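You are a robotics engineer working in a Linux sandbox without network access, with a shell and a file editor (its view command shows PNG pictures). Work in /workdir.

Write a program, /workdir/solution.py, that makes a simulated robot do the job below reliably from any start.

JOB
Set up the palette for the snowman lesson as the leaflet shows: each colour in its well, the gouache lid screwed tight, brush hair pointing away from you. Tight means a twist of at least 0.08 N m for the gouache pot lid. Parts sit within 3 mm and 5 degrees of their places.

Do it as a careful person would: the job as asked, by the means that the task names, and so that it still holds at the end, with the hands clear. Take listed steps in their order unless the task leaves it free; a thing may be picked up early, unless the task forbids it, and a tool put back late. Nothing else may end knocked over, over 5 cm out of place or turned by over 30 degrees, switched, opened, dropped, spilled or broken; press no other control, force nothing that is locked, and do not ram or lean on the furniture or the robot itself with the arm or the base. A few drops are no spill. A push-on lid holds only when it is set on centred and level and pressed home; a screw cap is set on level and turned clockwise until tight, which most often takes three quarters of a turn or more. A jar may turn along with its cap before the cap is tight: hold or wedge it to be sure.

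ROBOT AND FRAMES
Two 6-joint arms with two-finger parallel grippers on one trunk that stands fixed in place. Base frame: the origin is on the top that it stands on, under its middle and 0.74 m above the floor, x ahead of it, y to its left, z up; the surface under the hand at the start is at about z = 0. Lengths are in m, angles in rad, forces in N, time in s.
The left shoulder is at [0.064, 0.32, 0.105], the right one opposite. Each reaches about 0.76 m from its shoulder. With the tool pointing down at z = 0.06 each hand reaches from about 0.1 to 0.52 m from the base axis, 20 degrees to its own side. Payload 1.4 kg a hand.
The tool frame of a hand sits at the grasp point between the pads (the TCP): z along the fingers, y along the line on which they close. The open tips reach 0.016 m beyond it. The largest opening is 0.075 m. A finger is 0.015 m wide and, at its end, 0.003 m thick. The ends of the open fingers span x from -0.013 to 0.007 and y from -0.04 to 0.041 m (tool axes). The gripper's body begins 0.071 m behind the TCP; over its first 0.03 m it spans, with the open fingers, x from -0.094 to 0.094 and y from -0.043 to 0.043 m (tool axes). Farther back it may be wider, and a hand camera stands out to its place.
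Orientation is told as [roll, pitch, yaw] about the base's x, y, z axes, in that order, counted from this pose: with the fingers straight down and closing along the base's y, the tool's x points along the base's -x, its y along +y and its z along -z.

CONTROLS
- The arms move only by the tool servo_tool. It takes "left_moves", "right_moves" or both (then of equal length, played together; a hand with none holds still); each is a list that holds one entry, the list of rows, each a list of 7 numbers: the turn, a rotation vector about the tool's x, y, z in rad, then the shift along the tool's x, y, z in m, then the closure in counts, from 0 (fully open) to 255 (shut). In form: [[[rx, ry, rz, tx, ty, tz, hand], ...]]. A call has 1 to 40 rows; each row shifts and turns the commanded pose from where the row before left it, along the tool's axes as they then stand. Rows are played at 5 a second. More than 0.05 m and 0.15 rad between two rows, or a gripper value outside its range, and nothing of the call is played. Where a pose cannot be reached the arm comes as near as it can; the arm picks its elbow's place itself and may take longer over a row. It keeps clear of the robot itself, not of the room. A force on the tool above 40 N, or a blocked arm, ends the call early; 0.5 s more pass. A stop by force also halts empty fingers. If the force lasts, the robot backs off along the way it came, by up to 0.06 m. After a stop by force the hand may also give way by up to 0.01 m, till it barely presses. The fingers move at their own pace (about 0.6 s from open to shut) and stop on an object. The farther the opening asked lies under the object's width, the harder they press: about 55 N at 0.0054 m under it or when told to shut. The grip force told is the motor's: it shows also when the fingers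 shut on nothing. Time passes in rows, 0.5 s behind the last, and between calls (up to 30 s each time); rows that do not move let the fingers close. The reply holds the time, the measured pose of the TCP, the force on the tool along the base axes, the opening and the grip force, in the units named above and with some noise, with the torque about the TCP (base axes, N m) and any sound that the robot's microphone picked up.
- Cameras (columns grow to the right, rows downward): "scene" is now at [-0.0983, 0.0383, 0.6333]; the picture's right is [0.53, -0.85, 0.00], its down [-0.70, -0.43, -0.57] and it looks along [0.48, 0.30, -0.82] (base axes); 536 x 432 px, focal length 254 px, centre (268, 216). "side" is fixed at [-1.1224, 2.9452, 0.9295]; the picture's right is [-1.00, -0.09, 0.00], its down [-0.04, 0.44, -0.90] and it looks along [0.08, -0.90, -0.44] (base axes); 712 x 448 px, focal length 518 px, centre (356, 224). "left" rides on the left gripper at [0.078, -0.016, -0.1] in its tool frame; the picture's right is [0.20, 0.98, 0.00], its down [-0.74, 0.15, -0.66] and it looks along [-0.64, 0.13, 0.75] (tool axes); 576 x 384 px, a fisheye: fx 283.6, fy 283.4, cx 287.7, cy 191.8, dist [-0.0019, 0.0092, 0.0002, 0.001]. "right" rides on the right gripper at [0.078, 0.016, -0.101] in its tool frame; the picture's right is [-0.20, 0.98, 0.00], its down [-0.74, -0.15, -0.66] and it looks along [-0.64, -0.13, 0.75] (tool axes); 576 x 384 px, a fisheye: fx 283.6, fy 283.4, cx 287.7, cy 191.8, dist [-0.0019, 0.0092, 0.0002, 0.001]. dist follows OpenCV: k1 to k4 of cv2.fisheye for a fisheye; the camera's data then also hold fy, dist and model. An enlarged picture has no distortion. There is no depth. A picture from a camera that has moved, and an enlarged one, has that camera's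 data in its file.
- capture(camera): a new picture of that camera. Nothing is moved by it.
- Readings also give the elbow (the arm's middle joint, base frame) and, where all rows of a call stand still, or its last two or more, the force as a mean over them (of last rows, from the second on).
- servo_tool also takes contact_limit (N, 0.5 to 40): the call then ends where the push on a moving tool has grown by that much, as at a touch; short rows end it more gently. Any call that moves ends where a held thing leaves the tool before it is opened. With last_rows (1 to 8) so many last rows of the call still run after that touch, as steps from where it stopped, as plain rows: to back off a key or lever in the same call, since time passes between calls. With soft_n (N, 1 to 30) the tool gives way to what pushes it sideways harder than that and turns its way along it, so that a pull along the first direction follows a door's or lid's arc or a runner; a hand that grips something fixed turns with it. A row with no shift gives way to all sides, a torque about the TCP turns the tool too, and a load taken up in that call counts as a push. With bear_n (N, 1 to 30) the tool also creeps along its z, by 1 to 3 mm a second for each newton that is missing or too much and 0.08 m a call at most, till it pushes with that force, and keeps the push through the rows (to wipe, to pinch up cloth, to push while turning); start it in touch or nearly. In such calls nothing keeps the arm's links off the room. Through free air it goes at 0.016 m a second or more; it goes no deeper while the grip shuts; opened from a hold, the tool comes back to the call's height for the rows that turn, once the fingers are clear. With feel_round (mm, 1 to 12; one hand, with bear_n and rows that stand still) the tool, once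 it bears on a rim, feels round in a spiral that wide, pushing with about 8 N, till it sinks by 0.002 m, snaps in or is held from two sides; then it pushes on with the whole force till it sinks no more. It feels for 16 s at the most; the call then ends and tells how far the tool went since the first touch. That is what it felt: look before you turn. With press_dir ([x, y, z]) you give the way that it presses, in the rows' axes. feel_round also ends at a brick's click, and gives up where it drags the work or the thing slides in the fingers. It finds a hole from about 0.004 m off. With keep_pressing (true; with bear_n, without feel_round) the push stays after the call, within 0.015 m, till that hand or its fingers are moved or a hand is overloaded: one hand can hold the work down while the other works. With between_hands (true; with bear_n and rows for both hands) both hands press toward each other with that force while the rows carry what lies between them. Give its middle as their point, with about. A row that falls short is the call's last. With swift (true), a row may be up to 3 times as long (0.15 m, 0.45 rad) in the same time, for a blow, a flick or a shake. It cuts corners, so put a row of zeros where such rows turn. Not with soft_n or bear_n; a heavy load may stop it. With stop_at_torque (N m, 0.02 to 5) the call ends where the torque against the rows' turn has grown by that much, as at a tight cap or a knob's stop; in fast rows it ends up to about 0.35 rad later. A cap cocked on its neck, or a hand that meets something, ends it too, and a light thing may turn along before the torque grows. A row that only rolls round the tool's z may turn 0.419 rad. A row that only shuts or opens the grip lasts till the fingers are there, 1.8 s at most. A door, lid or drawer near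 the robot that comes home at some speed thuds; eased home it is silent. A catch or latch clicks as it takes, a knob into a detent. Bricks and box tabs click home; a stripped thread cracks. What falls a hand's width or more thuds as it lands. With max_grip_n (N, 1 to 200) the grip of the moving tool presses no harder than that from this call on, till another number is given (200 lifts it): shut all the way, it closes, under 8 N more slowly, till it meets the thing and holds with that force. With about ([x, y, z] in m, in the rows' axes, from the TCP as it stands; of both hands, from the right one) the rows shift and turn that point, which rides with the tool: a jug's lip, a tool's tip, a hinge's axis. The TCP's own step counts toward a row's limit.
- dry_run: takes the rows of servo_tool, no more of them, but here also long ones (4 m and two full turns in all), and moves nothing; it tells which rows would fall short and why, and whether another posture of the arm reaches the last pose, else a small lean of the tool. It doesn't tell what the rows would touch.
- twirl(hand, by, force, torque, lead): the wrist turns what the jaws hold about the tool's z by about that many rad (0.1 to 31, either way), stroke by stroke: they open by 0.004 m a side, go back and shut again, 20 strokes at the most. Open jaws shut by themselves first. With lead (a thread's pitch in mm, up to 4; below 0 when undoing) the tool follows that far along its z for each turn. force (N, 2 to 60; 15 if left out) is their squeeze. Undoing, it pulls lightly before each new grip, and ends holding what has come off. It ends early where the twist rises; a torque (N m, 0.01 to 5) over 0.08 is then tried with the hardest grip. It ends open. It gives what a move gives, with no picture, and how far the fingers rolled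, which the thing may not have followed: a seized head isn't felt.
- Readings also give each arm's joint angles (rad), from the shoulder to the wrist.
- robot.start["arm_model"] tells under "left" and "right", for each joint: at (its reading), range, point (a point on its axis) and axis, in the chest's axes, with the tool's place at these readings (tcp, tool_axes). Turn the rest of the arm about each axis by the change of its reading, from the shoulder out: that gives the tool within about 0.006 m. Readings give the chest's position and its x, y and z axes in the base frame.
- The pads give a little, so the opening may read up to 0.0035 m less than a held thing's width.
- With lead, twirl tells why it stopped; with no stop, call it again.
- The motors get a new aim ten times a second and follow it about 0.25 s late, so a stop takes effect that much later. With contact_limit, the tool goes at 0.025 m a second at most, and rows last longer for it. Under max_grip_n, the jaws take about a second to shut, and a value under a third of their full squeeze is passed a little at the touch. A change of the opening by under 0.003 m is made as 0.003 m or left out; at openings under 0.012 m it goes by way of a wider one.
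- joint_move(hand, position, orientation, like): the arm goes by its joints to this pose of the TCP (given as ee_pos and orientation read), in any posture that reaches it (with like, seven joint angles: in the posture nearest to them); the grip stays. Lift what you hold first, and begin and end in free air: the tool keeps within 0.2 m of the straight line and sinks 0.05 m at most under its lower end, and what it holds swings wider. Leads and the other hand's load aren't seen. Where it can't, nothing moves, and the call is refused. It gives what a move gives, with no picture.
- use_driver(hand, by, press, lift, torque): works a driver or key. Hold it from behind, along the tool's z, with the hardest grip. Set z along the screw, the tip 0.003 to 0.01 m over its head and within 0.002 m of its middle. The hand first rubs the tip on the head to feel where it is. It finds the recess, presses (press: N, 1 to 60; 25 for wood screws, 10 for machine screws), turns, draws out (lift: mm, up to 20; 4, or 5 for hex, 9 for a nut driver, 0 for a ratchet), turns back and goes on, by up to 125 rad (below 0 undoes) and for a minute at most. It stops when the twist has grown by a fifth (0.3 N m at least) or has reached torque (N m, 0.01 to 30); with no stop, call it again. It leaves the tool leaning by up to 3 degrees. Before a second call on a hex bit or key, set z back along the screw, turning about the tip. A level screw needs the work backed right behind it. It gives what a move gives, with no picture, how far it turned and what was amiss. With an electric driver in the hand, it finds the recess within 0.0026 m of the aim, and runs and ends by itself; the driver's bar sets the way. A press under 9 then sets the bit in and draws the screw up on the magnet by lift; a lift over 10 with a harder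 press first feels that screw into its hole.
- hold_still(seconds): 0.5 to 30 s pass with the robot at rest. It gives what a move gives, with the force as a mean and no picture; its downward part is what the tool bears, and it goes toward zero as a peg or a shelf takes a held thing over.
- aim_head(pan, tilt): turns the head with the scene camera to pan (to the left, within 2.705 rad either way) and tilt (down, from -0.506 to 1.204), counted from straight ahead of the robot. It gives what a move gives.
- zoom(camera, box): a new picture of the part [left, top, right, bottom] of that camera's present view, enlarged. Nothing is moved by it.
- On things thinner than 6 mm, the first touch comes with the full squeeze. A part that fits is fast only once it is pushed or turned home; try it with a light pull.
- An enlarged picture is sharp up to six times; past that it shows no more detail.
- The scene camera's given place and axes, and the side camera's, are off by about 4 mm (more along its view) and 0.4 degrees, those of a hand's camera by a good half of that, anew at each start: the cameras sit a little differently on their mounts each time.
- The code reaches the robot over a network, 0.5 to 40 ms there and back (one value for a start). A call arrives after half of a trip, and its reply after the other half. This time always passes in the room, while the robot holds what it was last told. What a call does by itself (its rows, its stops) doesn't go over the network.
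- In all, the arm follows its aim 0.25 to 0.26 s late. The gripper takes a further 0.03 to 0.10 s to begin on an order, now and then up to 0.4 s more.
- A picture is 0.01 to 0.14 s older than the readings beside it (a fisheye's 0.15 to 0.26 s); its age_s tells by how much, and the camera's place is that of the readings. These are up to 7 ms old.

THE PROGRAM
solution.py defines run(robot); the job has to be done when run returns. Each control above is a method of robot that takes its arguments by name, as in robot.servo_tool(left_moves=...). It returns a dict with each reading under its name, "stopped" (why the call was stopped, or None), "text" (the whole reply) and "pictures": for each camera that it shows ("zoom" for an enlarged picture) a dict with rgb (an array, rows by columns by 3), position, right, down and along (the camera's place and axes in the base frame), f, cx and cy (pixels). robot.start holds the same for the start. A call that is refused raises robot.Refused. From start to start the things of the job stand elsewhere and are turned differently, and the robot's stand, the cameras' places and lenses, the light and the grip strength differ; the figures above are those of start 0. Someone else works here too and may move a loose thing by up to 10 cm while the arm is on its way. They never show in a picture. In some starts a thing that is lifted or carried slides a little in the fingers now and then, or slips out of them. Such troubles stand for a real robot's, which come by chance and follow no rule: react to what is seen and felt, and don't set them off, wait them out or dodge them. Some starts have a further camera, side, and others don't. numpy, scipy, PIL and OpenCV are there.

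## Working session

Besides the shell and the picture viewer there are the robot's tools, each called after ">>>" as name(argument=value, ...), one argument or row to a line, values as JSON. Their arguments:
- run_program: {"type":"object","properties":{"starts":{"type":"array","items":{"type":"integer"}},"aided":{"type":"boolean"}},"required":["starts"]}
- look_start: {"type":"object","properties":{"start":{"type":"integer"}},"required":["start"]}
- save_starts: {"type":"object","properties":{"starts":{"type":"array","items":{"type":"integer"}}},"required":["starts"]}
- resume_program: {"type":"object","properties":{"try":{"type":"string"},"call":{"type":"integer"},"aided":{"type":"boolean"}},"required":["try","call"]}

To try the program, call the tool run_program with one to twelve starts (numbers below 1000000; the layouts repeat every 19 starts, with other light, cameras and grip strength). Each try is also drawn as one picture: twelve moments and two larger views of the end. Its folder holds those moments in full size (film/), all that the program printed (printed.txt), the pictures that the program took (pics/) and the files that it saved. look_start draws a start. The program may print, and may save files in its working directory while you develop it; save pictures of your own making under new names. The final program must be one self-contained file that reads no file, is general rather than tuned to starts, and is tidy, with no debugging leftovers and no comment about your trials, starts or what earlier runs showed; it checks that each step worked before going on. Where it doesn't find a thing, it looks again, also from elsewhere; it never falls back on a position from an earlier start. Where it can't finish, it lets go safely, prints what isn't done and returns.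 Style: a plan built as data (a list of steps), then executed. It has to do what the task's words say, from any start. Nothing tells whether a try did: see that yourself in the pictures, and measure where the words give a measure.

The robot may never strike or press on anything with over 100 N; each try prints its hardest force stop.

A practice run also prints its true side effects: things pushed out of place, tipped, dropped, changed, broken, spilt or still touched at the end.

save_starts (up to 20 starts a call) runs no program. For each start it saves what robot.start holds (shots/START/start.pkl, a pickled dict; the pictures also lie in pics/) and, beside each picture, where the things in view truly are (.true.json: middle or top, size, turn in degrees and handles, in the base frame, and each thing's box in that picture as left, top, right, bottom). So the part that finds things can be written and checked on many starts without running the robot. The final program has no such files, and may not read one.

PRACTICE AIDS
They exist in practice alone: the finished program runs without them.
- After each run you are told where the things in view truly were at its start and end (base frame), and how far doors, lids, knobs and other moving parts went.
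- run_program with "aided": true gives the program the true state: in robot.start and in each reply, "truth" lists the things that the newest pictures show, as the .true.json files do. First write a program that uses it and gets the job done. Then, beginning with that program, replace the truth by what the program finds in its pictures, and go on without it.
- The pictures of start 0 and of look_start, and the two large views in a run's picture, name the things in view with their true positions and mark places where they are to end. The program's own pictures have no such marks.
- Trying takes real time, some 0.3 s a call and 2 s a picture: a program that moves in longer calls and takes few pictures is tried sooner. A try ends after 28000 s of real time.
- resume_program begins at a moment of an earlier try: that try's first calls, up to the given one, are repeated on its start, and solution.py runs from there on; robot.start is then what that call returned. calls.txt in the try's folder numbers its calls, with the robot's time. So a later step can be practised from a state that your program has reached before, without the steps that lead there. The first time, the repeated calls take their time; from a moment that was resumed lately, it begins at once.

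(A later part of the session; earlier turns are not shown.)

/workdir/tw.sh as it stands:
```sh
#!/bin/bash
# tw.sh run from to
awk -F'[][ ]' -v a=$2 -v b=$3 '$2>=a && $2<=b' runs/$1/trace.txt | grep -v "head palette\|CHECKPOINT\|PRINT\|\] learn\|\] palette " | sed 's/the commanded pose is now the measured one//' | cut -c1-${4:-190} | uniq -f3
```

View /workdir/runs/025_start89/film.png

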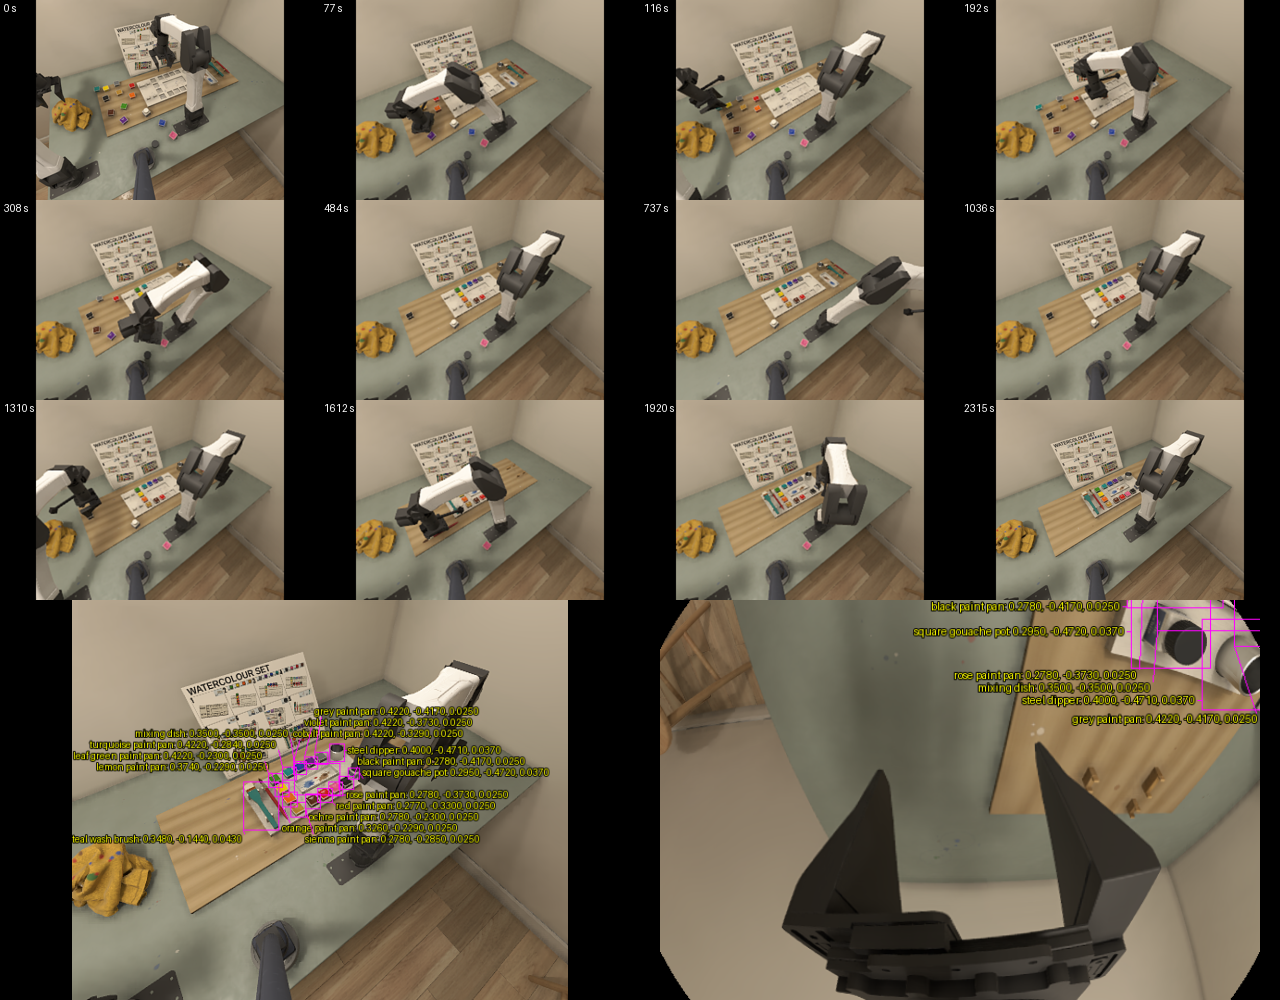

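```bash
cd /workdir && ./tw.sh 025_start89 270 372 | cut -c1-210
```

```text
[273 473s 767] CONFIRMED red pan 0.82 (-0.6 0.1 0.0 | 1.7 0.7 -0.1) 
[273 473s 767] STEP put the red pan in its place done
[273 473s 776] plan rose pan left cost 3.8 slant 33/30 open 63 home False skew 34 to (148.1 -14.7 0.0 | 0.0 0.0 0.0)
[276 491s 802] examine rose pan moved [ 0.3 -2.8  2.8] 2.1 deg tilt 1.0 z 3.5 score 0.90 
[276 491s 812] plan rose pan left cost 4.6 slant 34/30 open 63 home False skew 34 to (148.1 -14.7 0.0 | 0.0 0.0 0.0)
[279 505s 822]    miss [2.4 5.6 9.5] [ 0.2  0.1 -0.1] F [0.1, 0.5, 0.5] STOP 
[279 505s 822] TROUBLE in grasp : the fingers met something on the way to the rose pan
[280 507s 833] plan rose pan left cost 7.1 slant 34/30 open 63 home False skew 34 to (238.1 -14.9 9.0 | 0.0 0.0 -30.0)
[282 517s 842] examine rose pan moved [-0.6 -0.  -0.3] 0.1 deg tilt 1.0 z 3.2 score 0.88 
[285 522s 846]    miss [2.1 6.  8.5] [ 0.1 -0.1 -0.1] F [1.1, 0.8, -0.5] STOP 
[285 522s 846] TROUBLE in grasp : the fingers met something on the way to the rose pan
[286 524s 856] plan rose pan right cost 4.3 slant 26/10 open 61 home True skew 27 to (285.5 -372.9 14.0 | 0.0 0.0 179.9)
[289 544s 873] examine rose pan moved [0.1 3.2 0. ] 0.8 deg tilt 0.5 z 3.2 score 0.85 
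[292 548s 877]    miss [ 3.6  5.  16.2] [ 0.2 -0.   0.4] F [-0.7, 0.0, -0.3] STOP 
[292 548s 877] TROUBLE in grasp : the fingers met something on the way to the rose pan
[306 561s 950] surveyed; missing [] doubtful [] tilted []
[307 561s 982] plan rose pan left cost 3.8 slant 30/30 open 41 home False skew 0 to (238.1 -14.9 9.0 | 0.0 0.0 60.0)
[311 616s 1003] examine rose pan moved [ 0.1 -2.6 -0.2] 1.4 deg tilt 1.6 z 3.1 score 0.97 
[314 620s 1006]    miss [17.5 10.5 32.2] [-0.2 -0.  -0.3] F [0.7, -0.1, 0.4] STOP 
[314 620s 1006] TROUBLE in grasp : the fingers met something on the way to the rose pan
[315 622s 1016] plan rose pan right cost 6.3 slant 17/10 open 56 home True skew 38 to (285.5 -372.9 14.0 | -0.0 -0.0 -90.1)
[318 640s 1033] examine rose pan moved [-0.3  4.9 -0.4] 2.3 deg tilt 1.0 z 2.7 score 0.92 
[321 644s 1036]    miss [-8.7  1.9 30.3] [ 0.   0.3 -0.4] F [-7.7, 5.7, 19.4] STOP 
[321 644s 1036] TROUBLE in grasp : the fingers met something on the way to the rose pan
[322 646s 1050] plan rose pan left cost 5.6 slant 32/20 open 48 home False skew 27 to (148.1 -14.7 0.0 | 0.0 0.0 30.0)
[325 668s 1079] examine rose pan moved [ 1.5 -5.4  0.2] 1.1 deg tilt 0.3 z 2.9 score 0.94 
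[325 668s 1091] plan rose pan right cost 7.5 slant 25/10 open 61 home True skew 27 to (285.5 -372.9 14.0 | 0.0 0.0 179.9)
[328 689s 1119] examine rose pan moved [-1.9  2.9  0.1] 1.0 deg tilt 1.0 z 3.0 score 0.87 
[331 693s 1123]    miss [ 6.4  5.4 17.2] [ 0.  -0.2  0.4] F [-0.3, 0.1, -0.5] STOP 
[331 693s 1123] TROUBLE in grasp : the fingers met something on the way to the rose pan
[345 706s 1200] surveyed; missing [] doubtful [] tilted []
[346 706s 1237] plan rose pan left cost 6.7 slant 30/30 open 41 home False skew 0 to (238.1 -14.9 9.0 | 0.0 0.0 60.0)
[350 761s 1259] examine rose pan moved [ 0.7 -2.5  0.2] 0.8 deg tilt 1.8 z 3.2 score 0.96 
[353 765s 1263]    miss [18.4  9.1 33. ] [-0.1  0.2 -0.2] F [0.6, -1.2, -0.6] STOP 
[353 765s 1263] TROUBLE in grasp : the fingers met something on the way to the rose pan
[354 766s 1276] plan rose pan left cost 7.5 slant 26/10 open 61 home False skew 27 to (238.1 -14.9 9.0 | 0.0 0.0 -30.0)
[356 783s 1292] examine rose pan moved [-0.8  0.7  0.9] 1.1 deg tilt 0.7 z 4.1 score 0.93 
[359 788s 1296]    miss [0.1 1.1 2.5] [ 0.1  0.4 -0.2] F [0.2, -1.7, 0.2]  
[360 794s 1303] TROUBLE in grasp : the fingers did not close on the rose pan
[362 797s 1315] plan rose pan right cost 8.0 slant 26/10 open 57 home True skew 24 to (285.5 -372.9 14.0 | 0.0 0.0 179.9)
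[365 818s 1335] examine rose pan moved [-17.6  -0.9  -1.6] 13.3 deg tilt 0.6 z 2.5 score 0.93 
[367 820s 1338] examine rose pan moved [ 1.   0.6 -0.6] 0.3 deg tilt 0.4 z 1.8 score 0.97 
[370 825s 1343]    miss [12.1  0.5 27.5] [0.3 0.1 0.2] F [0.1, -0.2, 1.2] STOP 
[370 825s 1343] TROUBLE in grasp : the fingers met something on the way to the rose pan
```

```bash
cd /workdir && cat src/h_grasps.py src/g_motion.py
```

```text
# ------------------------------------------------------------- grasp planning

PAD = 0.008
CARRY = 0.055
STAGING_COST = 0.8
ROCKING = 20 * DEG
SKEWS = [turned(skew) for skew in DEG * grid((-24, -12, 0, 12, 24), (0,), (-36, -24, -12, 0, 12, 24, 36)) if skew.any()]
Access = namedtuple("Access", "cost frame tool opening askew")
Transfer = namedtuple("Transfer", "cost arm grip pick put home")


def grips_of(kind, shift=NOWHERE):
    """Tool poses in the thing's frame: each way to close on it, at each lean about that line."""
    count = {0: 12, np.pi / 2: 4}.get(kind.period, 2)
    grips = []
    for yaw, lean in grid(np.arange(count) * 2 * np.pi / count, np.arange(-180, 180, 10) * DEG):
        turn = rot(yaw * Z) @ rot(-lean * Y) @ FINGERS_DOWN
        point = kind.pinch + 0.007 * (np.cos(lean) + abs(np.sin(lean)) - 1) * Z
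        if abs(lean) > 45 * DEG:
            point = kind.pinch + (kind.height / 2 - kind.pinch[2]) * (1 - 0.6 * np.cos(lean)) * Z - 0.002 * turn[:, 2]
        grips.append(pose(point + rot(yaw * Z) @ shift - PAD * turn[:, 2], turn))
    return grips


def spare_shifts(kind):
    """By how much a grip may lie off its best place when there is no room for it there."""
    if not kind.period:
        return [3 * MM * Z]
    if is_long(kind):
        return [2.5 * MM * Z] + [2.5 * MM * Z + side * 0.02 * X for side in (1, -1)]
    return [shift * MM * X for shift in (-11, -6, 6, 11)]


def hover_of(tool, thing, frame):
    """The pose, back along the fingers, from which the hand looks at the thing."""
    level = max(CARRY + 0.007, apply(frame, thing.skin)[:, 2].max() + 0.012) + 0.016
    return tool @ pose(-np.clip((level - tool[2, 3]) / -tool[2, 2], 0.03, 0.065) * Z)


def lifted_of(tool, thing, frame):
    """The pose in which the thing is carried off, or brought in."""
    height = max(CARRY - apply(frame, thing.skin)[:, 2].min(), 0.03)
    return pose(height * (Z - 0.6 * tool[:3, 2] * [1, 1, 0])) @ tool


def slant_cost(tool):
    slant = np.arccos(np.clip(-tool[2, 2], -1, 1))
    return 0.5 * slant + 2 * slant ** 2 if slant < 52 * DEG else np.inf


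def alike(kind, frame):
    """The poses that do as well as this one for a square or a round thing."""
    count = {0: 12, np.pi / 2: 4}.get(kind.period, 1)
    return [frame @ turned(k * 2 * np.pi / count * Z) for k in range(count)]


def settled(desk, kind, frame):
    """The pose that a thing takes when it is let go in this one: on the face that is nearest to level."""
    up = max((sign * axis for axis in frame[:3, :3].T for sign in (1, -1)), key=lambda axis: axis[2])
    turn = rot(unit(np.cross(up, Z)) * np.arccos(min(up[2], 1))) @ frame[:3, :3]
    return resting(desk, kind, middle_of(kind, frame), turn)


def access(arm, obstacles, thing, frame, grip, gaps, skew=None):
    """How well the arm gets at the thing in this pose with this grip, its pads one of these gaps off; or None.

    With a skew the pads come askew to the thing and straighten it as they close. Each vain approach to the thing
    lowers the room that is asked for, and each vain grip makes those like it dearer."""
    tool, width, cost = frame @ grip, thing.kind.width, 0.0
    if skew is not None:
        tool = tool @ pose(PAD * Z) @ skew @ pose(-PAD * Z)
        across = apply(inv(tool) @ frame, thing.skin)[:, 1]
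        tool, width = tool @ pose((across.min() + across.max()) / 2 * Y), np.ptp(across)
        cost = 0.4 + 2 * norm(rotvec(skew))
    cost += slant_cost(tool)
    if cost == np.inf or width + 2 * min(gaps) > WIDEST:
        return None
    hover, postures = hover_of(tool, thing, frame), []
    for step in (tool, between(tool, hover, 0.35), hover, lifted_of(tool, thing, frame)):
        postures.append(arm.solve(step))
        if postures[-1] is None:
            return None
    room, opening = max((min(side, *(room_at(arm, joints, width + 2 * side, obstacles) + 1 * MM
                                     for joints in postures[:2])), width + 2 * side) for side in gaps)
    least = (2 - 1.3 * min(thing.approaches, 3)) * MM
    if room < least or min(room_at(arm, joints, opening, obstacles) for joints in postures[2:]) < least:
        return None
    slack = np.abs(np.array(postures)[..., None] - arm.chain.limits).min()
    cost += 0.4 * max(0, 1 - slack / 0.25) + max(0, 1 - room / min(max(gaps), 5 * MM)) + max(0, 1 - room / (2 * MM))
    cost += sum(2.5 / (1 + (shift / 0.015) ** 4 + (turn / (20 * DEG)) ** 2)
                for shift, turn in (gap(tool, other) for other in thing.missed))
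    return Access(cost, frame, tool, min(opening, WIDEST), skew is not None)


def cheapest(options):
    return min(filter(None, options), key=lambda option: option.cost, default=None)


class Planner:
    """Works out by which arm and grip, and by way of which resting place, a thing gets home."""
    PICK_GAPS, PUT_GAPS = (3.5 * MM, 8 * MM), (2.5 * MM,)

    def __init__(self, desk, thing, ignored=()):
        self.desk, self.thing = desk, thing
        self.grips = grips_of(thing.kind)
        self.keys = list(itertools.product(desk.arms, range(len(self.grips))))
        self.obstacles = {arm: desk.obstacles(arm, thing, *ignored, other_arm=False) for arm in desk.arms}
        self.homes = alike(thing.kind, desk.palette @ thing.home)

    def accesses(self, keys, frames, gaps, skews=(None,)):
        """The best access, over these poses and skews, for each arm and grip."""
        found = {(arm, index): cheapest(access(arm, self.obstacles[arm], self.thing, frame, self.grips[index], gaps, skew)
                                        for frame in frames for skew in skews) for arm, index in keys}
        return {key: value for key, value in found.items() if value}

    def picks(self, cramped):
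        """In a cramped place, grips that are askew or off the middle count as well."""
        kind = self.thing.kind
        skews = [None] + SKEWS * (cramped and not is_long(kind) and not has_fallen(self.thing.frame))
        picks = self.accesses(self.keys, [self.thing.frame], self.PICK_GAPS, skews)
        for shift in spare_shifts(kind) * cramped:
            first = len(self.grips)
            self.grips += grips_of(kind, shift)
            spare = self.accesses(itertools.product(self.desk.arms, range(first, len(self.grips))), [self.thing.frame],
                                  self.PICK_GAPS)
            picks.update({key: pick._replace(cost=pick.cost + 0.3 + 60 * norm(shift)) for key, pick in spare.items()})
        return picks

    def seats(self, keys):
        """A screw lid has to be held square to the wrist's axis, with room left for a stroke."""
        if self.thing.kind is not LID:
            return self.accesses(keys, self.homes, self.PUT_GAPS)
        seats = {}
        for arm, index in keys:
            grip = self.grips[index]
            homes = [home for home in self.homes if grip[2, 2] < -np.cos(6 * DEG)
                     and all(arm.solve(home @ grip @ turned(turn * Z)) is not None for turn in (1.5, 3.0))]
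            seats.update(self.accesses([(arm, index)], homes, self.PUT_GAPS))
        return seats

    def join(self, picks, puts, home):
        return cheapest(Transfer(picks[key].cost + puts[key].cost * (2 if home else 0.3), key[0], self.grips[key[1]],
                                 picks[key], puts[key], home) for key in picks if key in puts)

    def spots(self, turns):
        """Free, level resting poses, those first that both hands get at well."""
        desk, kind = self.desk, self.thing.kind
        obstacles = self.obstacles[desk.arms[0]]
        points = apply(desk.origin, grid(np.arange(-0.24, 0.15, 0.03), np.arange(-0.42, 0.43, 0.03), (0,)))
        reaches = np.array([norm((points - arm.chain.base)[:, :2], axis=1) for arm in desk.arms])
        for point in points[np.argsort(np.abs(reaches - 0.33).max(0))]:
            frames = []
            for turn in turns if all(norm((point - spot)[:2]) > 0.06 for spot in desk.blocked) else ():
                frame = resting(desk, kind, point, turn)
                skin = apply(frame, self.thing.skin)
                grounds = {desk.ground(spot) for spot in skin + 0.008 * unit(skin - middle_of(kind, frame))}
                if len(grounds) > 1 or PALETTE_TOP in grounds or obstacles.distances(skin)[2:].min() < 0.02:
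                    continue
                frames.append(frame)
            if frames:
                yield frames

    def staged(self, picks, tilt):
        """The best first transfer of those that set the thing down at this tilt for a second one."""
        kind, best = self.thing.kind, None
        yaws = np.arange(0, 2 * np.pi if tilt or is_long(kind) else kind.period, 30 * DEG)
        turns = [rot(yaw * Z) @ rot(tilt * X) for yaw in (yaws if len(yaws) else [0])]
        costs = {key: pick.cost + 0.3 * min(slant_cost(frame @ self.grips[key[1]]) for frame in alike(kind, turned(tilt * X)))
                 for key, pick in picks.items()}
        picks = {key: picks[key] for key in sorted(costs, key=costs.get)[:14] if costs[key] < np.inf}
        seats = dict(sorted(self.seats(self.keys).items(), key=lambda item: item[1].cost)[:16])
        for number, frames in enumerate(self.spots(turns) if picks else ()):
            for frame in frames:
                first = self.join(picks, self.accesses(picks, alike(kind, frame), self.PUT_GAPS), False)
                second = first and self.onward(settled(self.desk, kind, frame), seats)
                if second:
                    best = cheapest([best, first._replace(cost=first.cost + second.cost + STAGING_COST + 3 * tilt)])
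            if number > 30 or best and number > 1:
                break
        return best

    def onward(self, frame, seats):
        """How the thing would go on from a resting pose: home, or else on to its feet."""
        if tilt_of(frame) < 5 * DEG:
            return self.join(self.accesses(seats, [frame], self.PICK_GAPS), seats, True)
        picks = self.accesses(self.keys, [frame], self.PICK_GAPS)
        upright = [resting(self.desk, self.thing.kind, frame[:3, 3], rot(yaw * Z) @ rot(ROCKING * X))
                   for yaw in np.arange(0, 360, 60) * DEG]
        return self.join(picks, self.accesses(picks, [each for pose_ in upright for each in alike(self.thing.kind, pose_)],
                                              self.PUT_GAPS), False)

    def renewed(self, transfer):
        """The same transfer for the thing's newest pose, if it is still about as good."""
        for skews in [[None]] + [SKEWS] * (not has_fallen(self.thing.frame)):
            pick = cheapest(access(transfer.arm, self.obstacles[transfer.arm], self.thing, self.thing.frame,
                                   transfer.grip, self.PICK_GAPS, skew) for skew in skews)
            if pick and pick.cost < transfer.pick.cost + 0.5:
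                return transfer._replace(pick=pick)
        return None

    def best_of(self, picks, homeward):
        direct = self.join(picks, self.seats(picks), True) if homeward else None
        if not picks or direct and direct.cost < cheapest(picks.values()).cost + STAGING_COST + 0.6:
            return direct
        tilts = [0] + [ROCKING] * has_fallen(self.thing.frame)
        return cheapest([direct] + [self.staged(picks, tilt) for tilt in tilts])

    def next_transfer(self, homeward, holder=None):
        """The best next transfer; with a holder, one that goes on from its present grip."""
        if holder is None:
            picks = self.picks(False)
        else:
            self.grips.append(inv(holder.hold))
            picks = {(holder, len(self.grips) - 1): Access(0.0, self.thing.frame, holder.tool, holder.opening, False)}
        best = self.best_of(picks, homeward)
        if holder is None and (best is None or best.pick.cost > 1.5):
            picks = self.picks(True)
            best = cheapest([best, self.best_of(picks, homeward)])
        if is_long(self.thing.kind):
            return best
        return best or self.staged(picks, ROCKING) or self.staged(picks, np.pi / 2 + ROCKING)


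def lying_on(desk, thing):
    """The loose things that lean on this one."""
    lifted = apply(raised(thing.frame, 0.012), grid(*(np.linspace(-half, half, 5) for half in thing.kind.half),
                                                    (0, thing.kind.height)))
    return [other for other in desk.lying(thing) if not other.placed and other.middle[2] > thing.middle[2] + 4 * MM
            and tilt_of(other.frame) > 30 * DEG and Obstacles(other.solids()).clearance(lifted) < 1 * MM]


def hindrance(desk, thing):
    """A loose neighbour without which a hand would get at the thing, or None."""
    near = [other for other in desk.lying(thing) if not other.placed and norm(other.middle - thing.middle) < 0.13]
    near.sort(key=lambda other: norm(other.middle - thing.middle))
    for others in [[other] for other in near[:4]] + [near[:3]] * (len(near) > 1):
        if Planner(desk, thing, others).picks(False):
            return next((other for other in others if Planner(desk, other).picks(True)), None)
    return None


# ------------------------------------------------------------ motion planning

def polar(arm, heading, radius, height, lean):
    """A tool pose told from the arm's base; the heading counts outward, away from the other arm."""
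    turn = rot(arm.sign * heading * Z)
    return pose(arm.chain.base + radius * turn @ X + height * Z, turn @ rot(-lean * Y) @ FINGERS_DOWN)


def room_at(arm, joints, opening, obstacles, loaded=False):
    """How much room the arm has in this posture. The guard's bounds are known only roughly, so they count for less."""
    points, room = arm.body(joints, opening)
    if loaded:
        skin = apply(arm.forward(joints) @ arm.hold, arm.load.skin)
        points, room = np.concatenate([points, skin]), np.r_[room, np.zeros(len(skin))]
    return min(obstacles.clearance(points, room), 1.6 * MM + 0.4 * arm.from_guard(joints, opening, obstacles.guard),
               arm.from_upper_arm(joints + arm.errors[:6], HAND_BODY).min() - 0.042)


def route(desk, arm, start, goal):
    """A low, free path of joint angles from the start to the goal, or None."""
    obstacles = desk.obstacles(arm)
    opening = arm.opening if arm.load else max(arm.opening, WIDEST * (1 - arm.closure / 255))

    def room(joints):
        return room_at(arm, joints, opening, obstacles, arm.load is not None)

    first, last = arm.forward(start), arm.forward(goal)
    needed = min(0.009, room(start) - 1 * MM, room(goal) - 1 * MM)
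    shares = np.linspace(0, 1, 5 + int(np.abs((goal - start) * [30, 20, 20, 12, 12, 9]).max()))[1:-1]
    plain = [start + share * (goal - start) for share in shares]

    def detour(lift, retreat, lead):
        for share in shares:
            bump = min(1, share / lead, (1 - share) / lead)
            progress = share if lead > 0.2 else np.clip((share - lead) / (1 - 2 * lead), 0, 1)
            frame = arm.forward(start + progress * (goal - start))
            frame[:3, 3] -= bump * retreat * unit((frame[:3, 3] - arm.chain.base) * [1, 1, 0])
            frame[2, 3] = first[2, 3] + progress * (last[2, 3] - first[2, 3]) + bump * lift
            yield arm.solve(frame, 0.005)

    ways = sorted(itertools.product((0, 0.015, 0.035, 0.06), (0, 0.03, 0.08, 0.16, -0.06, -0.13), (0.25, 0.15)),
                  key=lambda way: 2 * way[0] + abs(way[1]) - way[2] / 10)
    for candidate in itertools.chain([detour(*ways[0]), plain], itertools.starmap(detour, ways[1:])):
        path = [start]
        for joints in candidate:
            if joints is None or np.abs(joints - path[-1]).max() > 0.8 or room(joints) < needed:
                break
            path.append(joints)
        else:
            return path[1:] + [goal]
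    return None


def way_to(desk, arm, goal):
    """A route from where the arm is: if need be by way of a high posture, or back the way it came. Or None."""
    path = route(desk, arm, arm.joints, goal)
    for share, radius, lean in grid((0.5, 0, 1), (0.28, 0.38), (0.3, 0.6)):
        if path is not None:
            return path
        heading = -(arm.joints + share * (goal - arm.joints))[0]
        stop = arm.solve(polar(arm, heading, radius, 0.16, lean))
        if stop is not None and room_at(arm, stop, WIDEST, desk.obstacles(arm), arm.load is not None) > 0.015:
            legs = route(desk, arm, arm.joints, stop), route(desk, arm, stop, goal)
            path = None if None in legs else legs[0] + legs[1]
    back = [arm.joints]
    for stop in reversed(arm.trail):
        leg = path is None and route(desk, arm, back[-1], stop)
        if not leg:
            break
        back += leg
        onward = route(desk, arm, stop, goal)
        path = onward and back[1:] + onward
    return path
```

```bash
cd /workdir && cat src/d_arm.py src/e_desk.py
```

```text
# ---------------------------------------------------------------------- arms

JOINTS = [0, 1, 3, 4, 5, 6]
WIDEST = 0.075
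FINGER_OUTLINE = MM * np.array([[-42.3, 0, -36], [-6.6, 0, 14.9], [6.5, 0, 14.8], [6.5, 2.6, 14.8],
                                [8.1, 6.4, -14.2], [8.3, 19, -45]])
FINGER_SECTIONS = MM * np.array([[15, -7, 7, 2.6], [-14, -27, 8, 6.4], [-45, -49, 9, 19], [-62, -88, 10, 24]])
# The balls (x, y beyond the pad, z, radius) that the robot keeps clear of its own body, going by its readings.
FINGER_BALLS = MM * np.array([[9, 4, 9, 12], [-16, 3, -2, 16], [-41, 1, -44, 29], [1, 9, -30, 18], [-75, 5, -66, 35],
                              [-3, 15, -63, 24]])
CAMERA_BALL = MM * np.array([81, -20, -114, 28])
LINK_RADII = MM * np.array([55, 55, 42, 42, 42, 42, 50, 55, 55, 55])
ARM_DOUBT = np.r_[DEG * np.array([0.7, 0.7, 0.7, 4, 2.5, 3, 0.7, 0.7]), MM * np.array([6, 5, 1.5])]
REFERENCE = (0.34, 0, 0.13)
SCATTER = np.repeat([1.2 * MM, 0.4 * DEG], 3)


def finger_edges(opening):
    parts = []
    for side in (1, -1):
        corners = (FINGER_OUTLINE + opening / 2 * Y) * [1, side, 1]
        darks = (side * Y, side * Y - 0.3 * Z, -Z, -side * Y, -side * Y)
        for start, end, dark, step in zip(corners, corners[1:], darks, (2.5, 1.2, 1, 2, 2)):
            parts.append(line(start, end, dark, step=step * MM))
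    edges = np.concatenate(parts)
    return lambda eye: edges


@functools.lru_cache(64)
def finger_points(opening, side):
    """Points on one finger; a section gives its level, its back, its front and its thickness."""
    levels = MM * np.array([15, 10, 5, 0, -7, -14, -25, -35, -45, -62])
    back, front, thick = (np.interp(-levels, -FINGER_SECTIONS[:, 0], FINGER_SECTIONS[:, k]) for k in (1, 2, 3))
    return np.array([[x, side * (opening / 2 + y), level] for level, start, end, outer in zip(levels, back, front, thick)
                     for x in np.linspace(start, end, 4) for y in (0, outer)])


HAND_BODY = np.concatenate([grid(np.linspace(-0.094, 0.008, 5), (-0.044, 0, 0.044), (-0.071, -0.1, -0.13)),
                            grid((0.04, 0.065, 0.094), (-0.032, 0, 0.032), (-0.088, -0.13)),
                            grid((0.112,), (-0.032, 0, 0.032), (-0.105, -0.13))])


class Chain:
    """Forward and inverse kinematics of one arm."""

    def __init__(self, start, side):
        model = start["arm_model"][side]
        chest = pose(start["chest position"], rigid(start["chest axes"]))
        self.rest, self.limits = np.array(model["at"])[JOINTS], np.array(model["range"])[JOINTS]
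        self.points = apply(chest, np.array(model["point"])[JOINTS])
        self.axes = unit(np.array(model["axis"])[JOINTS] @ chest[:3, :3].T)
        self.tool = chest @ pose(model["tcp"], rigid(model["tool_axes"]))
        self.base = self.points[0] * [1, 1, 0]
        self.heading = np.arctan2(-self.axes[1, 0], self.axes[1, 1])
        outward = rot(self.heading * Z) @ X
        wrist = self.points[5] + self.axes[5] * ((self.points[4] - self.points[5]) @ self.axes[5])
        planar = [complex(point[2], (point - self.base) @ outward) for point in (*self.points[1:4], wrist)]
        self.shoulder, self.links = planar[0], np.diff(planar)
        self.wrist = apply(inv(self.tool), wrist)
        self.signs = np.sign([self.axes[0, 2], 1, 1, 1, self.axes[4] @ outward, self.axes[5] @ self.tool[:3, 2]])
        self.wrist_rest = self.wrist_angles(self.tool, self.heading)

    @staticmethod
    def wrist_angles(frame, heading):
        across, closing, along = (rot(-heading * Z) @ frame[:3, :3]).T
        pitch = np.arctan2(along[0], along[2])
        hinge = np.array([np.cos(pitch), 0, -np.sin(pitch)])
        return np.array([pitch, np.arcsin(np.clip(along[1], -1, 1)), np.arctan2(-hinge @ closing, hinge @ across)])

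    def motions(self, joints):
        """How each link has moved from its rest pose."""
        turns = [rot(axis * change) for axis, change in zip(self.axes, joints - self.rest)]
        return list(itertools.accumulate((pose(point - turn @ point, turn) for point, turn in zip(self.points, turns)),
                                         np.matmul))

    def forward(self, joints):
        return self.motions(joints)[-1] @ self.tool

    def skeleton(self, joints):
        """Shoulder, elbow, end of the forearm and wrist."""
        motions = self.motions(joints)
        return np.array([apply(motions[k], self.points[k]) for k in (1, 2, 3)]
                        + [apply(motions[-1] @ self.tool, self.wrist)])

    def inverse(self, frame):
        wrist = apply(frame, self.wrist) - self.base
        heading = np.arctan2(wrist[1], wrist[0])
        angles = self.wrist_angles(frame, heading)
        span = complex(wrist[2], norm(wrist[:2])) - abs(self.links[2]) * np.exp(1j * angles[0]) - self.shoulder
        upper, lower = np.abs(self.links[:2])
        cosine = (abs(span) ** 2 - upper ** 2 - lower ** 2) / (2 * upper * lower)
        if abs(cosine) > 1:
            return None
        bend = np.arccos(cosine)
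        rise = np.angle(span) - np.arctan2(lower * np.sin(bend), upper + lower * cosine)
        angles -= self.wrist_rest
        pitches = [0, rise - np.angle(self.links[0]), rise + bend - np.angle(self.links[1]), angles[0]]
        joints = self.rest + self.signs * np.r_[heading - self.heading, np.diff(pitches), angles[1:]]
        middle = self.limits.mean(1)
        return middle + wrap(joints - middle)


class Arm:
    """One arm with its camera. It takes and gives true poses; the readings' errors are learned on the way."""

    def __init__(self, robot, side):
        self.robot, self.side = robot, side
        self.sign = 1 if side == "left" else -1
        self.chain = Chain(robot.start, side)
        self.reference = self.chain.inverse(pose(self.chain.base + REFERENCE, FINGERS_DOWN))
        self.errors, self.footing = np.zeros(len(ARM_DOUBT)), np.eye(4)
        self.sightings, self.trail = [], []
        self.closure = 0
        self.load = None
        self.hold = None
        self.mishaps = 0
        self.note(robot.start)
        self.aim = self.reading
        self.lens = View(robot.start["pictures"][side])
        self.stated_mount = inv(self.reading) @ self.lens.frame
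        self.mount_error = np.eye(4)
        self.white = None

    def note(self, reply):
        turn = Rotation.from_euler("xyz", reply[self.side + "_orientation"]).as_matrix()
        self.reading = pose(reply[self.side + "_ee_pos"], turn @ FINGERS_DOWN)
        self.opening = reply[self.side + "_width"]
        self.reply = reply
        self.joints = self.chain.inverse(self.reading)
        if self.joints is None:
            self.joints = np.array(reply[self.side + "_joint angles"])[JOINTS]

    def footing_for(self, errors):
        """The errors are the joints' offsets, the base's tilt, and the tool's offset in the reference posture."""
        tilt = turned([*errors[6:8], 0])
        tool = tilt @ self.chain.forward(self.reference + errors[:6])
        return pose(self.chain.base + REFERENCE + errors[8:] - tool[:3, 3]) @ tilt

    def forward(self, joints):
        return self.footing @ self.chain.forward(joints + self.errors[:6])

    def possible_tools(self):
        """The true poses that the tool may have while the wrist's offsets are not known."""
        for offsets in DEG * grid(range(-9, 10, 3), (-4, 0, 4), range(-6, 7, 3)):
            errors = np.r_[NOWHERE, offsets, np.zeros(5)]
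            yield self.footing_for(errors) @ self.chain.forward(self.joints + errors[:6])

    @property
    def tool(self):
        return self.forward(self.joints)

    def solve(self, frame, margin=0.04):
        """The joint readings at which the tool truly has this pose, or None."""
        joints = self.chain.inverse(inv(self.footing) @ frame)
        if joints is None:
            return None
        joints = joints - self.errors[:6]
        low, high = self.chain.limits.T
        inside = (joints > low + margin) & (joints < high - margin)
        return joints if inside.all() and joints[2] > 6 * margin else None

    def learn(self, seen, covariance, palette):
        """Fits the errors to all poses in which the hand has seen the palette."""
        lever = np.zeros((6, 6))
        lever[:3, :3] = lever[3:, 3:] = seen[:3, :3]
        lever[:3, 3:] = np.cross(seen[:3, 3], seen[:3, :3].T).T
        doubt = lever @ covariance @ lever.T + np.diag(np.repeat([1 * MM, 0.3 * DEG], 3) ** 2)
        self.sightings.append((self.joints, palette @ inv(seen), np.linalg.cholesky(inv(doubt)).T))

        def misses(errors):
            footing = self.footing_for(errors)
            return np.concatenate([errors / ARM_DOUBT]
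                                  + [weight @ untwist(inv(footing @ self.chain.forward(joints + errors[:6])) @ tool)
                                     for joints, tool, weight in self.sightings])

        self.errors = least_squares(misses, self.errors, x_scale=ARM_DOUBT, loss="soft_l1", f_scale=2, max_nfev=8).x
        self.footing = self.footing_for(self.errors)

    def rows(self, path):
        aims = [self.aim] + [self.chain.forward(joints) for joints in path]
        steps = [untwist(inv(first) @ second) for first, second in zip(aims, aims[1:])]
        return [[*map(float, step[3:]), *map(float, step[:3]), self.closure] for step in steps]

    def play(self, rows, **options):
        """Plays rows; gives why they ended early, or None."""
        for first in range(0, len(rows), 40):
            batch = rows[first:first + 40]
            self.note(self.robot.servo_tool(**{self.side + "_moves": [batch]}, **options))
            reason = self.reply["stopped"] or ("out of reach" if "out of reach" in self.reply["text"] else None)
            if reason:
                self.aim = self.reading
                return reason
            for row in batch:
                self.aim = self.aim @ twist(np.r_[row[3:6], row[:3]])
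        return None

    def still(self, count):
        return [[0] * 6 + [self.closure]] * count

    def paced(self, path, speed):
        """Cuts a path of joint angles into rows that speed up and slow down gently."""
        start = self.chain.inverse(self.aim)
        path = np.array([self.joints if start is None else start] + list(path))
        frames = [self.chain.forward(joints) for joints in path]
        lengths = [max(shift / 0.042, turn / 0.125, np.abs(change).max() / 0.2) + 1e-6
                   for (shift, turn), change in zip(map(gap, frames, frames[1:]), np.diff(path, axis=0))]
        marks = np.r_[0, np.cumsum(lengths)] / speed
        for count in itertools.count(1):
            pace = np.minimum(0.4 * np.minimum(np.arange(count), np.arange(count)[::-1]) + 0.4, 1)
            if pace.sum() >= marks[-1]:
                stops = np.cumsum(pace) * marks[-1] / pace.sum()
                return self.rows(np.stack([np.interp(stops, marks, column) for column in path.T], 1))

    def follow(self, path, speed=1.0, **options):
        """Goes along a path. A steady lag is allowed for from then on; the scatter of single moves is averaged."""
        reason = self.play(self.paced(path, speed) + self.still(1), **options)
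        lag = untwist(inv(self.aim) @ self.reading)
        self.aim = self.aim @ twist(lag - 0.65 * np.clip(lag, -SCATTER, SCATTER))
        return reason

    def travel(self, path):
        self.trail = (self.trail + [self.joints] + path[3::4])[-16:]
        reason = self.follow(path)
        if reason:
            raise Trouble("the %s arm was stopped on its way: %s" % (self.side, reason))

    def straight(self, *frames, start=None):
        """Joint angles along straight lines through these poses, or None."""
        path = []
        for first, second in zip((self.tool if start is None else start,) + frames, frames):
            shift, turn = gap(first, second)
            count = 1 + int(max(shift / 0.012, turn / 0.08))
            path += [self.solve(between(first, second, (k + 1) / count), 0.005) for k in range(count)]
        return None if any(joints is None for joints in path) else path

    def slide(self, *frames, speed=0.5, **options):
        path = self.straight(*frames)
        if path is None:
            raise Trouble("the %s arm does not reach there" % self.side)
        return self.follow(path, speed, **options)

    def open_to(self, opening):
        self.closure = int(round(255 * np.clip(1 - opening / WIDEST, 0, 1)))

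    def body(self, joints, opening):
        """Points on the fingers, the hand and the arm, and the room that each needs."""
        fingers = np.concatenate([finger_points(opening, side) for side in (1, -1)])
        bones = self.chain.skeleton(joints) + self.errors[8:]
        links = np.concatenate([np.linspace(bones[1], bones[2], 7), np.linspace(bones[2], bones[3], 3)])
        room = np.r_[np.interp(-fingers[:, 2], (0, 0.06), (0, 0.004)), [0.008] * len(HAND_BODY), LINK_RADII]
        return np.concatenate([apply(self.forward(joints), np.concatenate([fingers, HAND_BODY])), links]), room

    def from_upper_arm(self, joints, points):
        """How far these points of the hand keep from the middle of the upper arm."""
        shoulder, elbow = self.chain.skeleton(joints)[:2]
        offsets, bone = apply(self.chain.forward(joints), points) - shoulder, unit(elbow - shoulder)
        return norm(offsets - np.maximum(offsets @ bone, 0)[:, None] * bone, axis=1)

    def from_guard(self, joints, opening, guard):
        """How far the hand keeps from where the robot would refuse to take it."""
        balls = np.vstack([(FINGER_BALLS + [0, opening / 2, 0, 0]) * [1, side, 1, 1] for side in (1, -1)]
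                          + [CAMERA_BALL * [1, self.sign, 1, 1]])
        centres, radii = balls[:, :3], balls[:, 3]
        return min(guard.clearance(apply(self.chain.forward(joints), centres), radii),
                   (self.from_upper_arm(joints, centres) - radii).min() - 0.035)

    def balls(self):
        """The arm as it stands, roughly, as centres and radii."""
        bones = self.chain.skeleton(self.joints)
        chain = np.concatenate([[self.chain.base + 0.04 * Z], np.linspace(bones[0], bones[1], 7),
                                np.linspace(bones[1], bones[2], 7)[1:], bones[3:]])
        hand = apply(self.tool, [[-0.044, 0, -0.1], [-0.044, 0, -0.06], [0, 0, -0.015], [0.08, 0, -0.11]])
        return list(zip([*chain, *hand], [0.035] * 7 + [0.05] * 8 + [0.06, 0.07, 0.04, 0.035]))

    def mounted(self, picture):
        view = View(picture)
        view.frame = self.tool @ self.mount_error @ inv(self.reading) @ view.frame
        view.white = self.white
        return view

    def look(self, target=None, radius=None):
        """A picture in which the hand itself counts as not seen."""
        view = self.picture(target, radius)
        for side in (1, -1):
            view.hide(apply(self.tool, finger_points(self.opening, side)))
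        view.hide(apply(self.tool, grid((-0.094, 0.012), (-0.06, 0.06), (-0.062, -0.08))))
        return view

    def picture(self, target=None, radius=None):
        """A picture from the hand's camera; enlarged round the target, if there is one."""
        if target is not None:
            self.lens.frame = self.tool @ self.mount_error @ self.stated_mount
            return self.mounted(self.robot.zoom(camera=self.side, box=self.lens.box(target, radius, 1))["pictures"]["zoom"])
        return self.mounted(self.robot.capture(camera=self.side)["pictures"][self.side])

    def find_fingers(self):
        """Finds how the camera sits on its mount from where it sees the open fingers."""
        views, model = [self.picture(), self.picture(self.tool[:3, 3], 0.055)], finger_edges(self.opening)
        doubt = [3 * MM] * 3 + [0.25 * DEG] * 3
        starts = [refine(views[:1], model, self.tool @ pose(shift * self.stated_mount[:3, 2]), self.tool, doubt,
                         (12, 8, 5, 3, 2)) for shift in (-4 * MM, 0, 4 * MM)]
        fit = refine(views, model, max(starts, key=lambda fit: fit.score).frame, self.tool, doubt, (4, 3, 2, 2))
        if fit.score > 0.5:
            self.mount_error = inv(fit.frame) @ self.tool @ self.mount_error
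        return fit.score > 0.5


# ------------------------------------------------------------------ the desk

Solid = namedtuple("Solid", "frame half rounding")
BOARD_HALF = np.array([0.17, 0.45])
BRUSH_RESTS, CRADLES = (-0.360, -0.420), (0.171, 0.130)
CUBE = grid(*[(-1, 1)] * 3)


def block(low, high, rounding=0.0):
    return Solid(pose(np.add(low, high) / 2), np.subtract(high, low) / 2, rounding)


def moved(frame, solid):
    return solid._replace(frame=frame @ solid.frame)


def post(centre, radius, height):
    return moved(pose(centre), block((-radius, -radius, 0), (radius, radius, height), radius))


PALETTE_SOLIDS = [block((*-PALETTE_HALF, -0.014), (*PALETTE_HALF, 0)),
                  *(block((x - 0.004, 0.119, 0), (x + 0.004, 0.191, POST_TOP)) for x in (-0.055, 0.051))]
FURNITURE = [
    block((-1, -1, -0.1), (1, 1, -PALETTE_TOP)),  # desk
    block((*-BOARD_HALF, -0.05), (*BOARD_HALF, BOARD_TOP - PALETTE_TOP)),  # board
    *(block((x - 0.004, -0.432, -0.02), (x + 0.004, -0.336, 0.01)) for x in (-0.055, 0.051)),  # brush rests
    moved(pose((0.188, 0, -PALETTE_TOP), rot(24 * DEG * Y)), block((0, -0.215, 0), (0.03, 0.215, 0.31))),  # leaflet
    block((-0.07, 0.5, -0.05), (0.19, 0.7, 0.04), 0.06),  # rag
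    block((0.39, -1, -0.1), (0.6, 1, 1)),  # walls
    block((-1.2, -1, -0.1), (1, -0.72, 1))]
MAST = [post(NOWHERE, 0.052, 0.012), post(NOWHERE, 0.042, 0.04), post(NOWHERE, 0.027, 0.7)]
ARM_BASE = [block((-0.032, -0.106, 0), (0.032, 0.106, 0.06)), post(NOWHERE, 0.045, 0.14)]
MAST_GUARD = [post(NOWHERE, 0.039, 0.053), post(NOWHERE, 0.015, 0.7)]
BASE_GUARD = block((-0.023, -0.094, 0), (0.023, 0.094, 0.055))


class Obstacles:
    def __init__(self, solids, guard=None):
        self.guard = guard
        inverses = np.array([inv(solid.frame) for solid in solids])
        self.turns, self.shifts = inverses[:, :3, :3].transpose(0, 2, 1), inverses[:, None, :3, 3]
        self.rounding = np.array([solid.rounding for solid in solids])[:, None]
        self.core = np.array([solid.half - solid.rounding * (X + Y) for solid in solids])[:, None]

    def distances(self, points):
        """From each solid to each point; below zero inside."""
        x, y, z = np.moveaxis(np.abs(points @ self.turns + self.shifts) - self.core, 2, 0)
        side = np.hypot(np.maximum(x, 0), np.maximum(y, 0)) + np.minimum(np.maximum(x, y), 0) - self.rounding
        return np.hypot(np.maximum(side, 0), np.maximum(z, 0)) + np.minimum(np.maximum(side, z), 0)

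    def clearance(self, points, room=0.0):
        return (self.distances(points) - room).min()


class Thing:
    """A part of the job. home is its place in the palette's frame, frame its last known pose.

    It meets the rim of its place at the height entry over home, and may be screwed down from home by sink."""

    def __init__(self, name, kind, colour, place, yaw=0.0, entry=WELL_DEPTH, sink=0.0):
        self.name, self.kind, self.colour = name, kind, np.array(colour) / 100
        self.home, self.entry, self.sink = pose(place, rot(yaw * Z)), entry, sink
        self.frame = None
        self.placed = self.doubtful = False
        self.refuted, self.missed, self.approaches = [], [], 0
        length, width = kind.half
        self.shapes = [block((-length, -width, 0), (length, width, POT_SHOULDER if kind is POT else kind.height),
                             kind.rounding)] + [post(NOWHERE, POT_NECK, kind.height)] * (kind is POT)
        rim = grid(np.linspace(-length, length, 3 + int(length / 0.015)), (-width, 0, width), (0, kind.height))
        core = np.array([length - kind.rounding, width - kind.rounding, 1])
        self.skin = np.clip(rim, -core, core) + kind.rounding * unit(rim - np.clip(rim, -core, core))

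    @property
    def middle(self):
        return middle_of(self.kind, self.frame)

    @property
    def hull(self):
        return apply(self.frame, self.skin)

    def solids(self):
        return [moved(self.frame, shape) for shape in self.shapes]

    def refute(self):
        """It is not where it was thought to be."""
        self.refuted.append(self.middle)
        self.frame = None


class Desk:
    """What is known of the workplace. The furniture is told from where the palette first stood."""

    def __init__(self, palette, things, arms):
        self.origin = self.palette = palette
        self.things, self.arms = things, arms
        self.blocked = []
        self.guard = Obstacles(MAST_GUARD + [moved(pose(arm.chain.base), BASE_GUARD) for arm in arms])

    def ground(self, point):
        """The height of what a thing would stand on at this point."""
        for frame, half, height in ((self.palette, PALETTE_HALF, PALETTE_TOP), (self.origin, BOARD_HALF, BOARD_TOP)):
            if (np.abs((point - frame[:3, 3]) @ frame[:3, :2]) < half).all():
                return height
        return 0.0

    def rest_level(self, point):
        """The height of a brush's axis in the board's rests or the palette's cradles at this point, or None."""
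        for frame, rests, ground in ((self.origin, BRUSH_RESTS, BOARD_TOP), (self.palette, CRADLES, PALETTE_TOP)):
            x, y, _ = apply(inv(frame), point)
            if abs(x) < 0.04 and min(abs(y - rest) for rest in rests) < 0.014:
                return ground + BRUSH_AXIS
        return None

    def covers(self, point, margin=0.0):
        """Whether a loose thing could lie at this point."""
        x, y, _ = apply(inv(self.origin), point)
        back = 0.185 if abs(y) < 0.21 - margin else 0.3
        return -0.46 - margin < x < back + margin and -0.6 - margin < y < 0.62 + margin

    def lying(self, *but):
        held = [arm.load for arm in self.arms]
        return [thing for thing in self.things if thing.frame is not None and thing not in held and thing not in but]

    def obstacles(self, arm, *but, other_arm=True):
        robot = list(MAST)
        for each in self.arms:
            robot += [moved(pose(each.chain.base), solid) for solid in ARM_BASE]
            if other_arm and each is not arm:
                robot += [post(point - radius * Z, radius, 2 * radius) for point, radius in each.balls()[2:]]
        return Obstacles([moved(self.origin, solid) for solid in FURNITURE]
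                         + [moved(self.palette, solid) for solid in PALETTE_SOLIDS]
                         + [moved(pose(arm.errors[8:]), solid) for solid in robot]
                         + [solid for thing in self.lying(*but) for solid in thing.solids()], self.guard)

    def hulls(self, view, before=None):
        """The hulls of all known things, or of those that may hide this one in the picture."""
        known = [thing for thing in self.things if thing.frame is not None and thing is not before]
        if before is not None:
            reach = norm(before.middle - view.frame[:3, 3])
            known = [thing for thing in known if norm(thing.middle - view.frame[:3, 3]) < reach]
        return [thing.hull for thing in known]

    def hide_robot(self, view):
        balls = [ball for arm in self.arms for ball in arm.balls()]
        balls += [(np.array([-0.2 * height, 0, height]), 0.03) for height in np.arange(0.03, 0.5, 0.03)]
        for point, radius in balls:
            if apply(inv(view.frame), point)[2] > 2 * radius:
                view.hide(point + radius * unit(grid(*[(-1, 0, 1)] * 3)))
```

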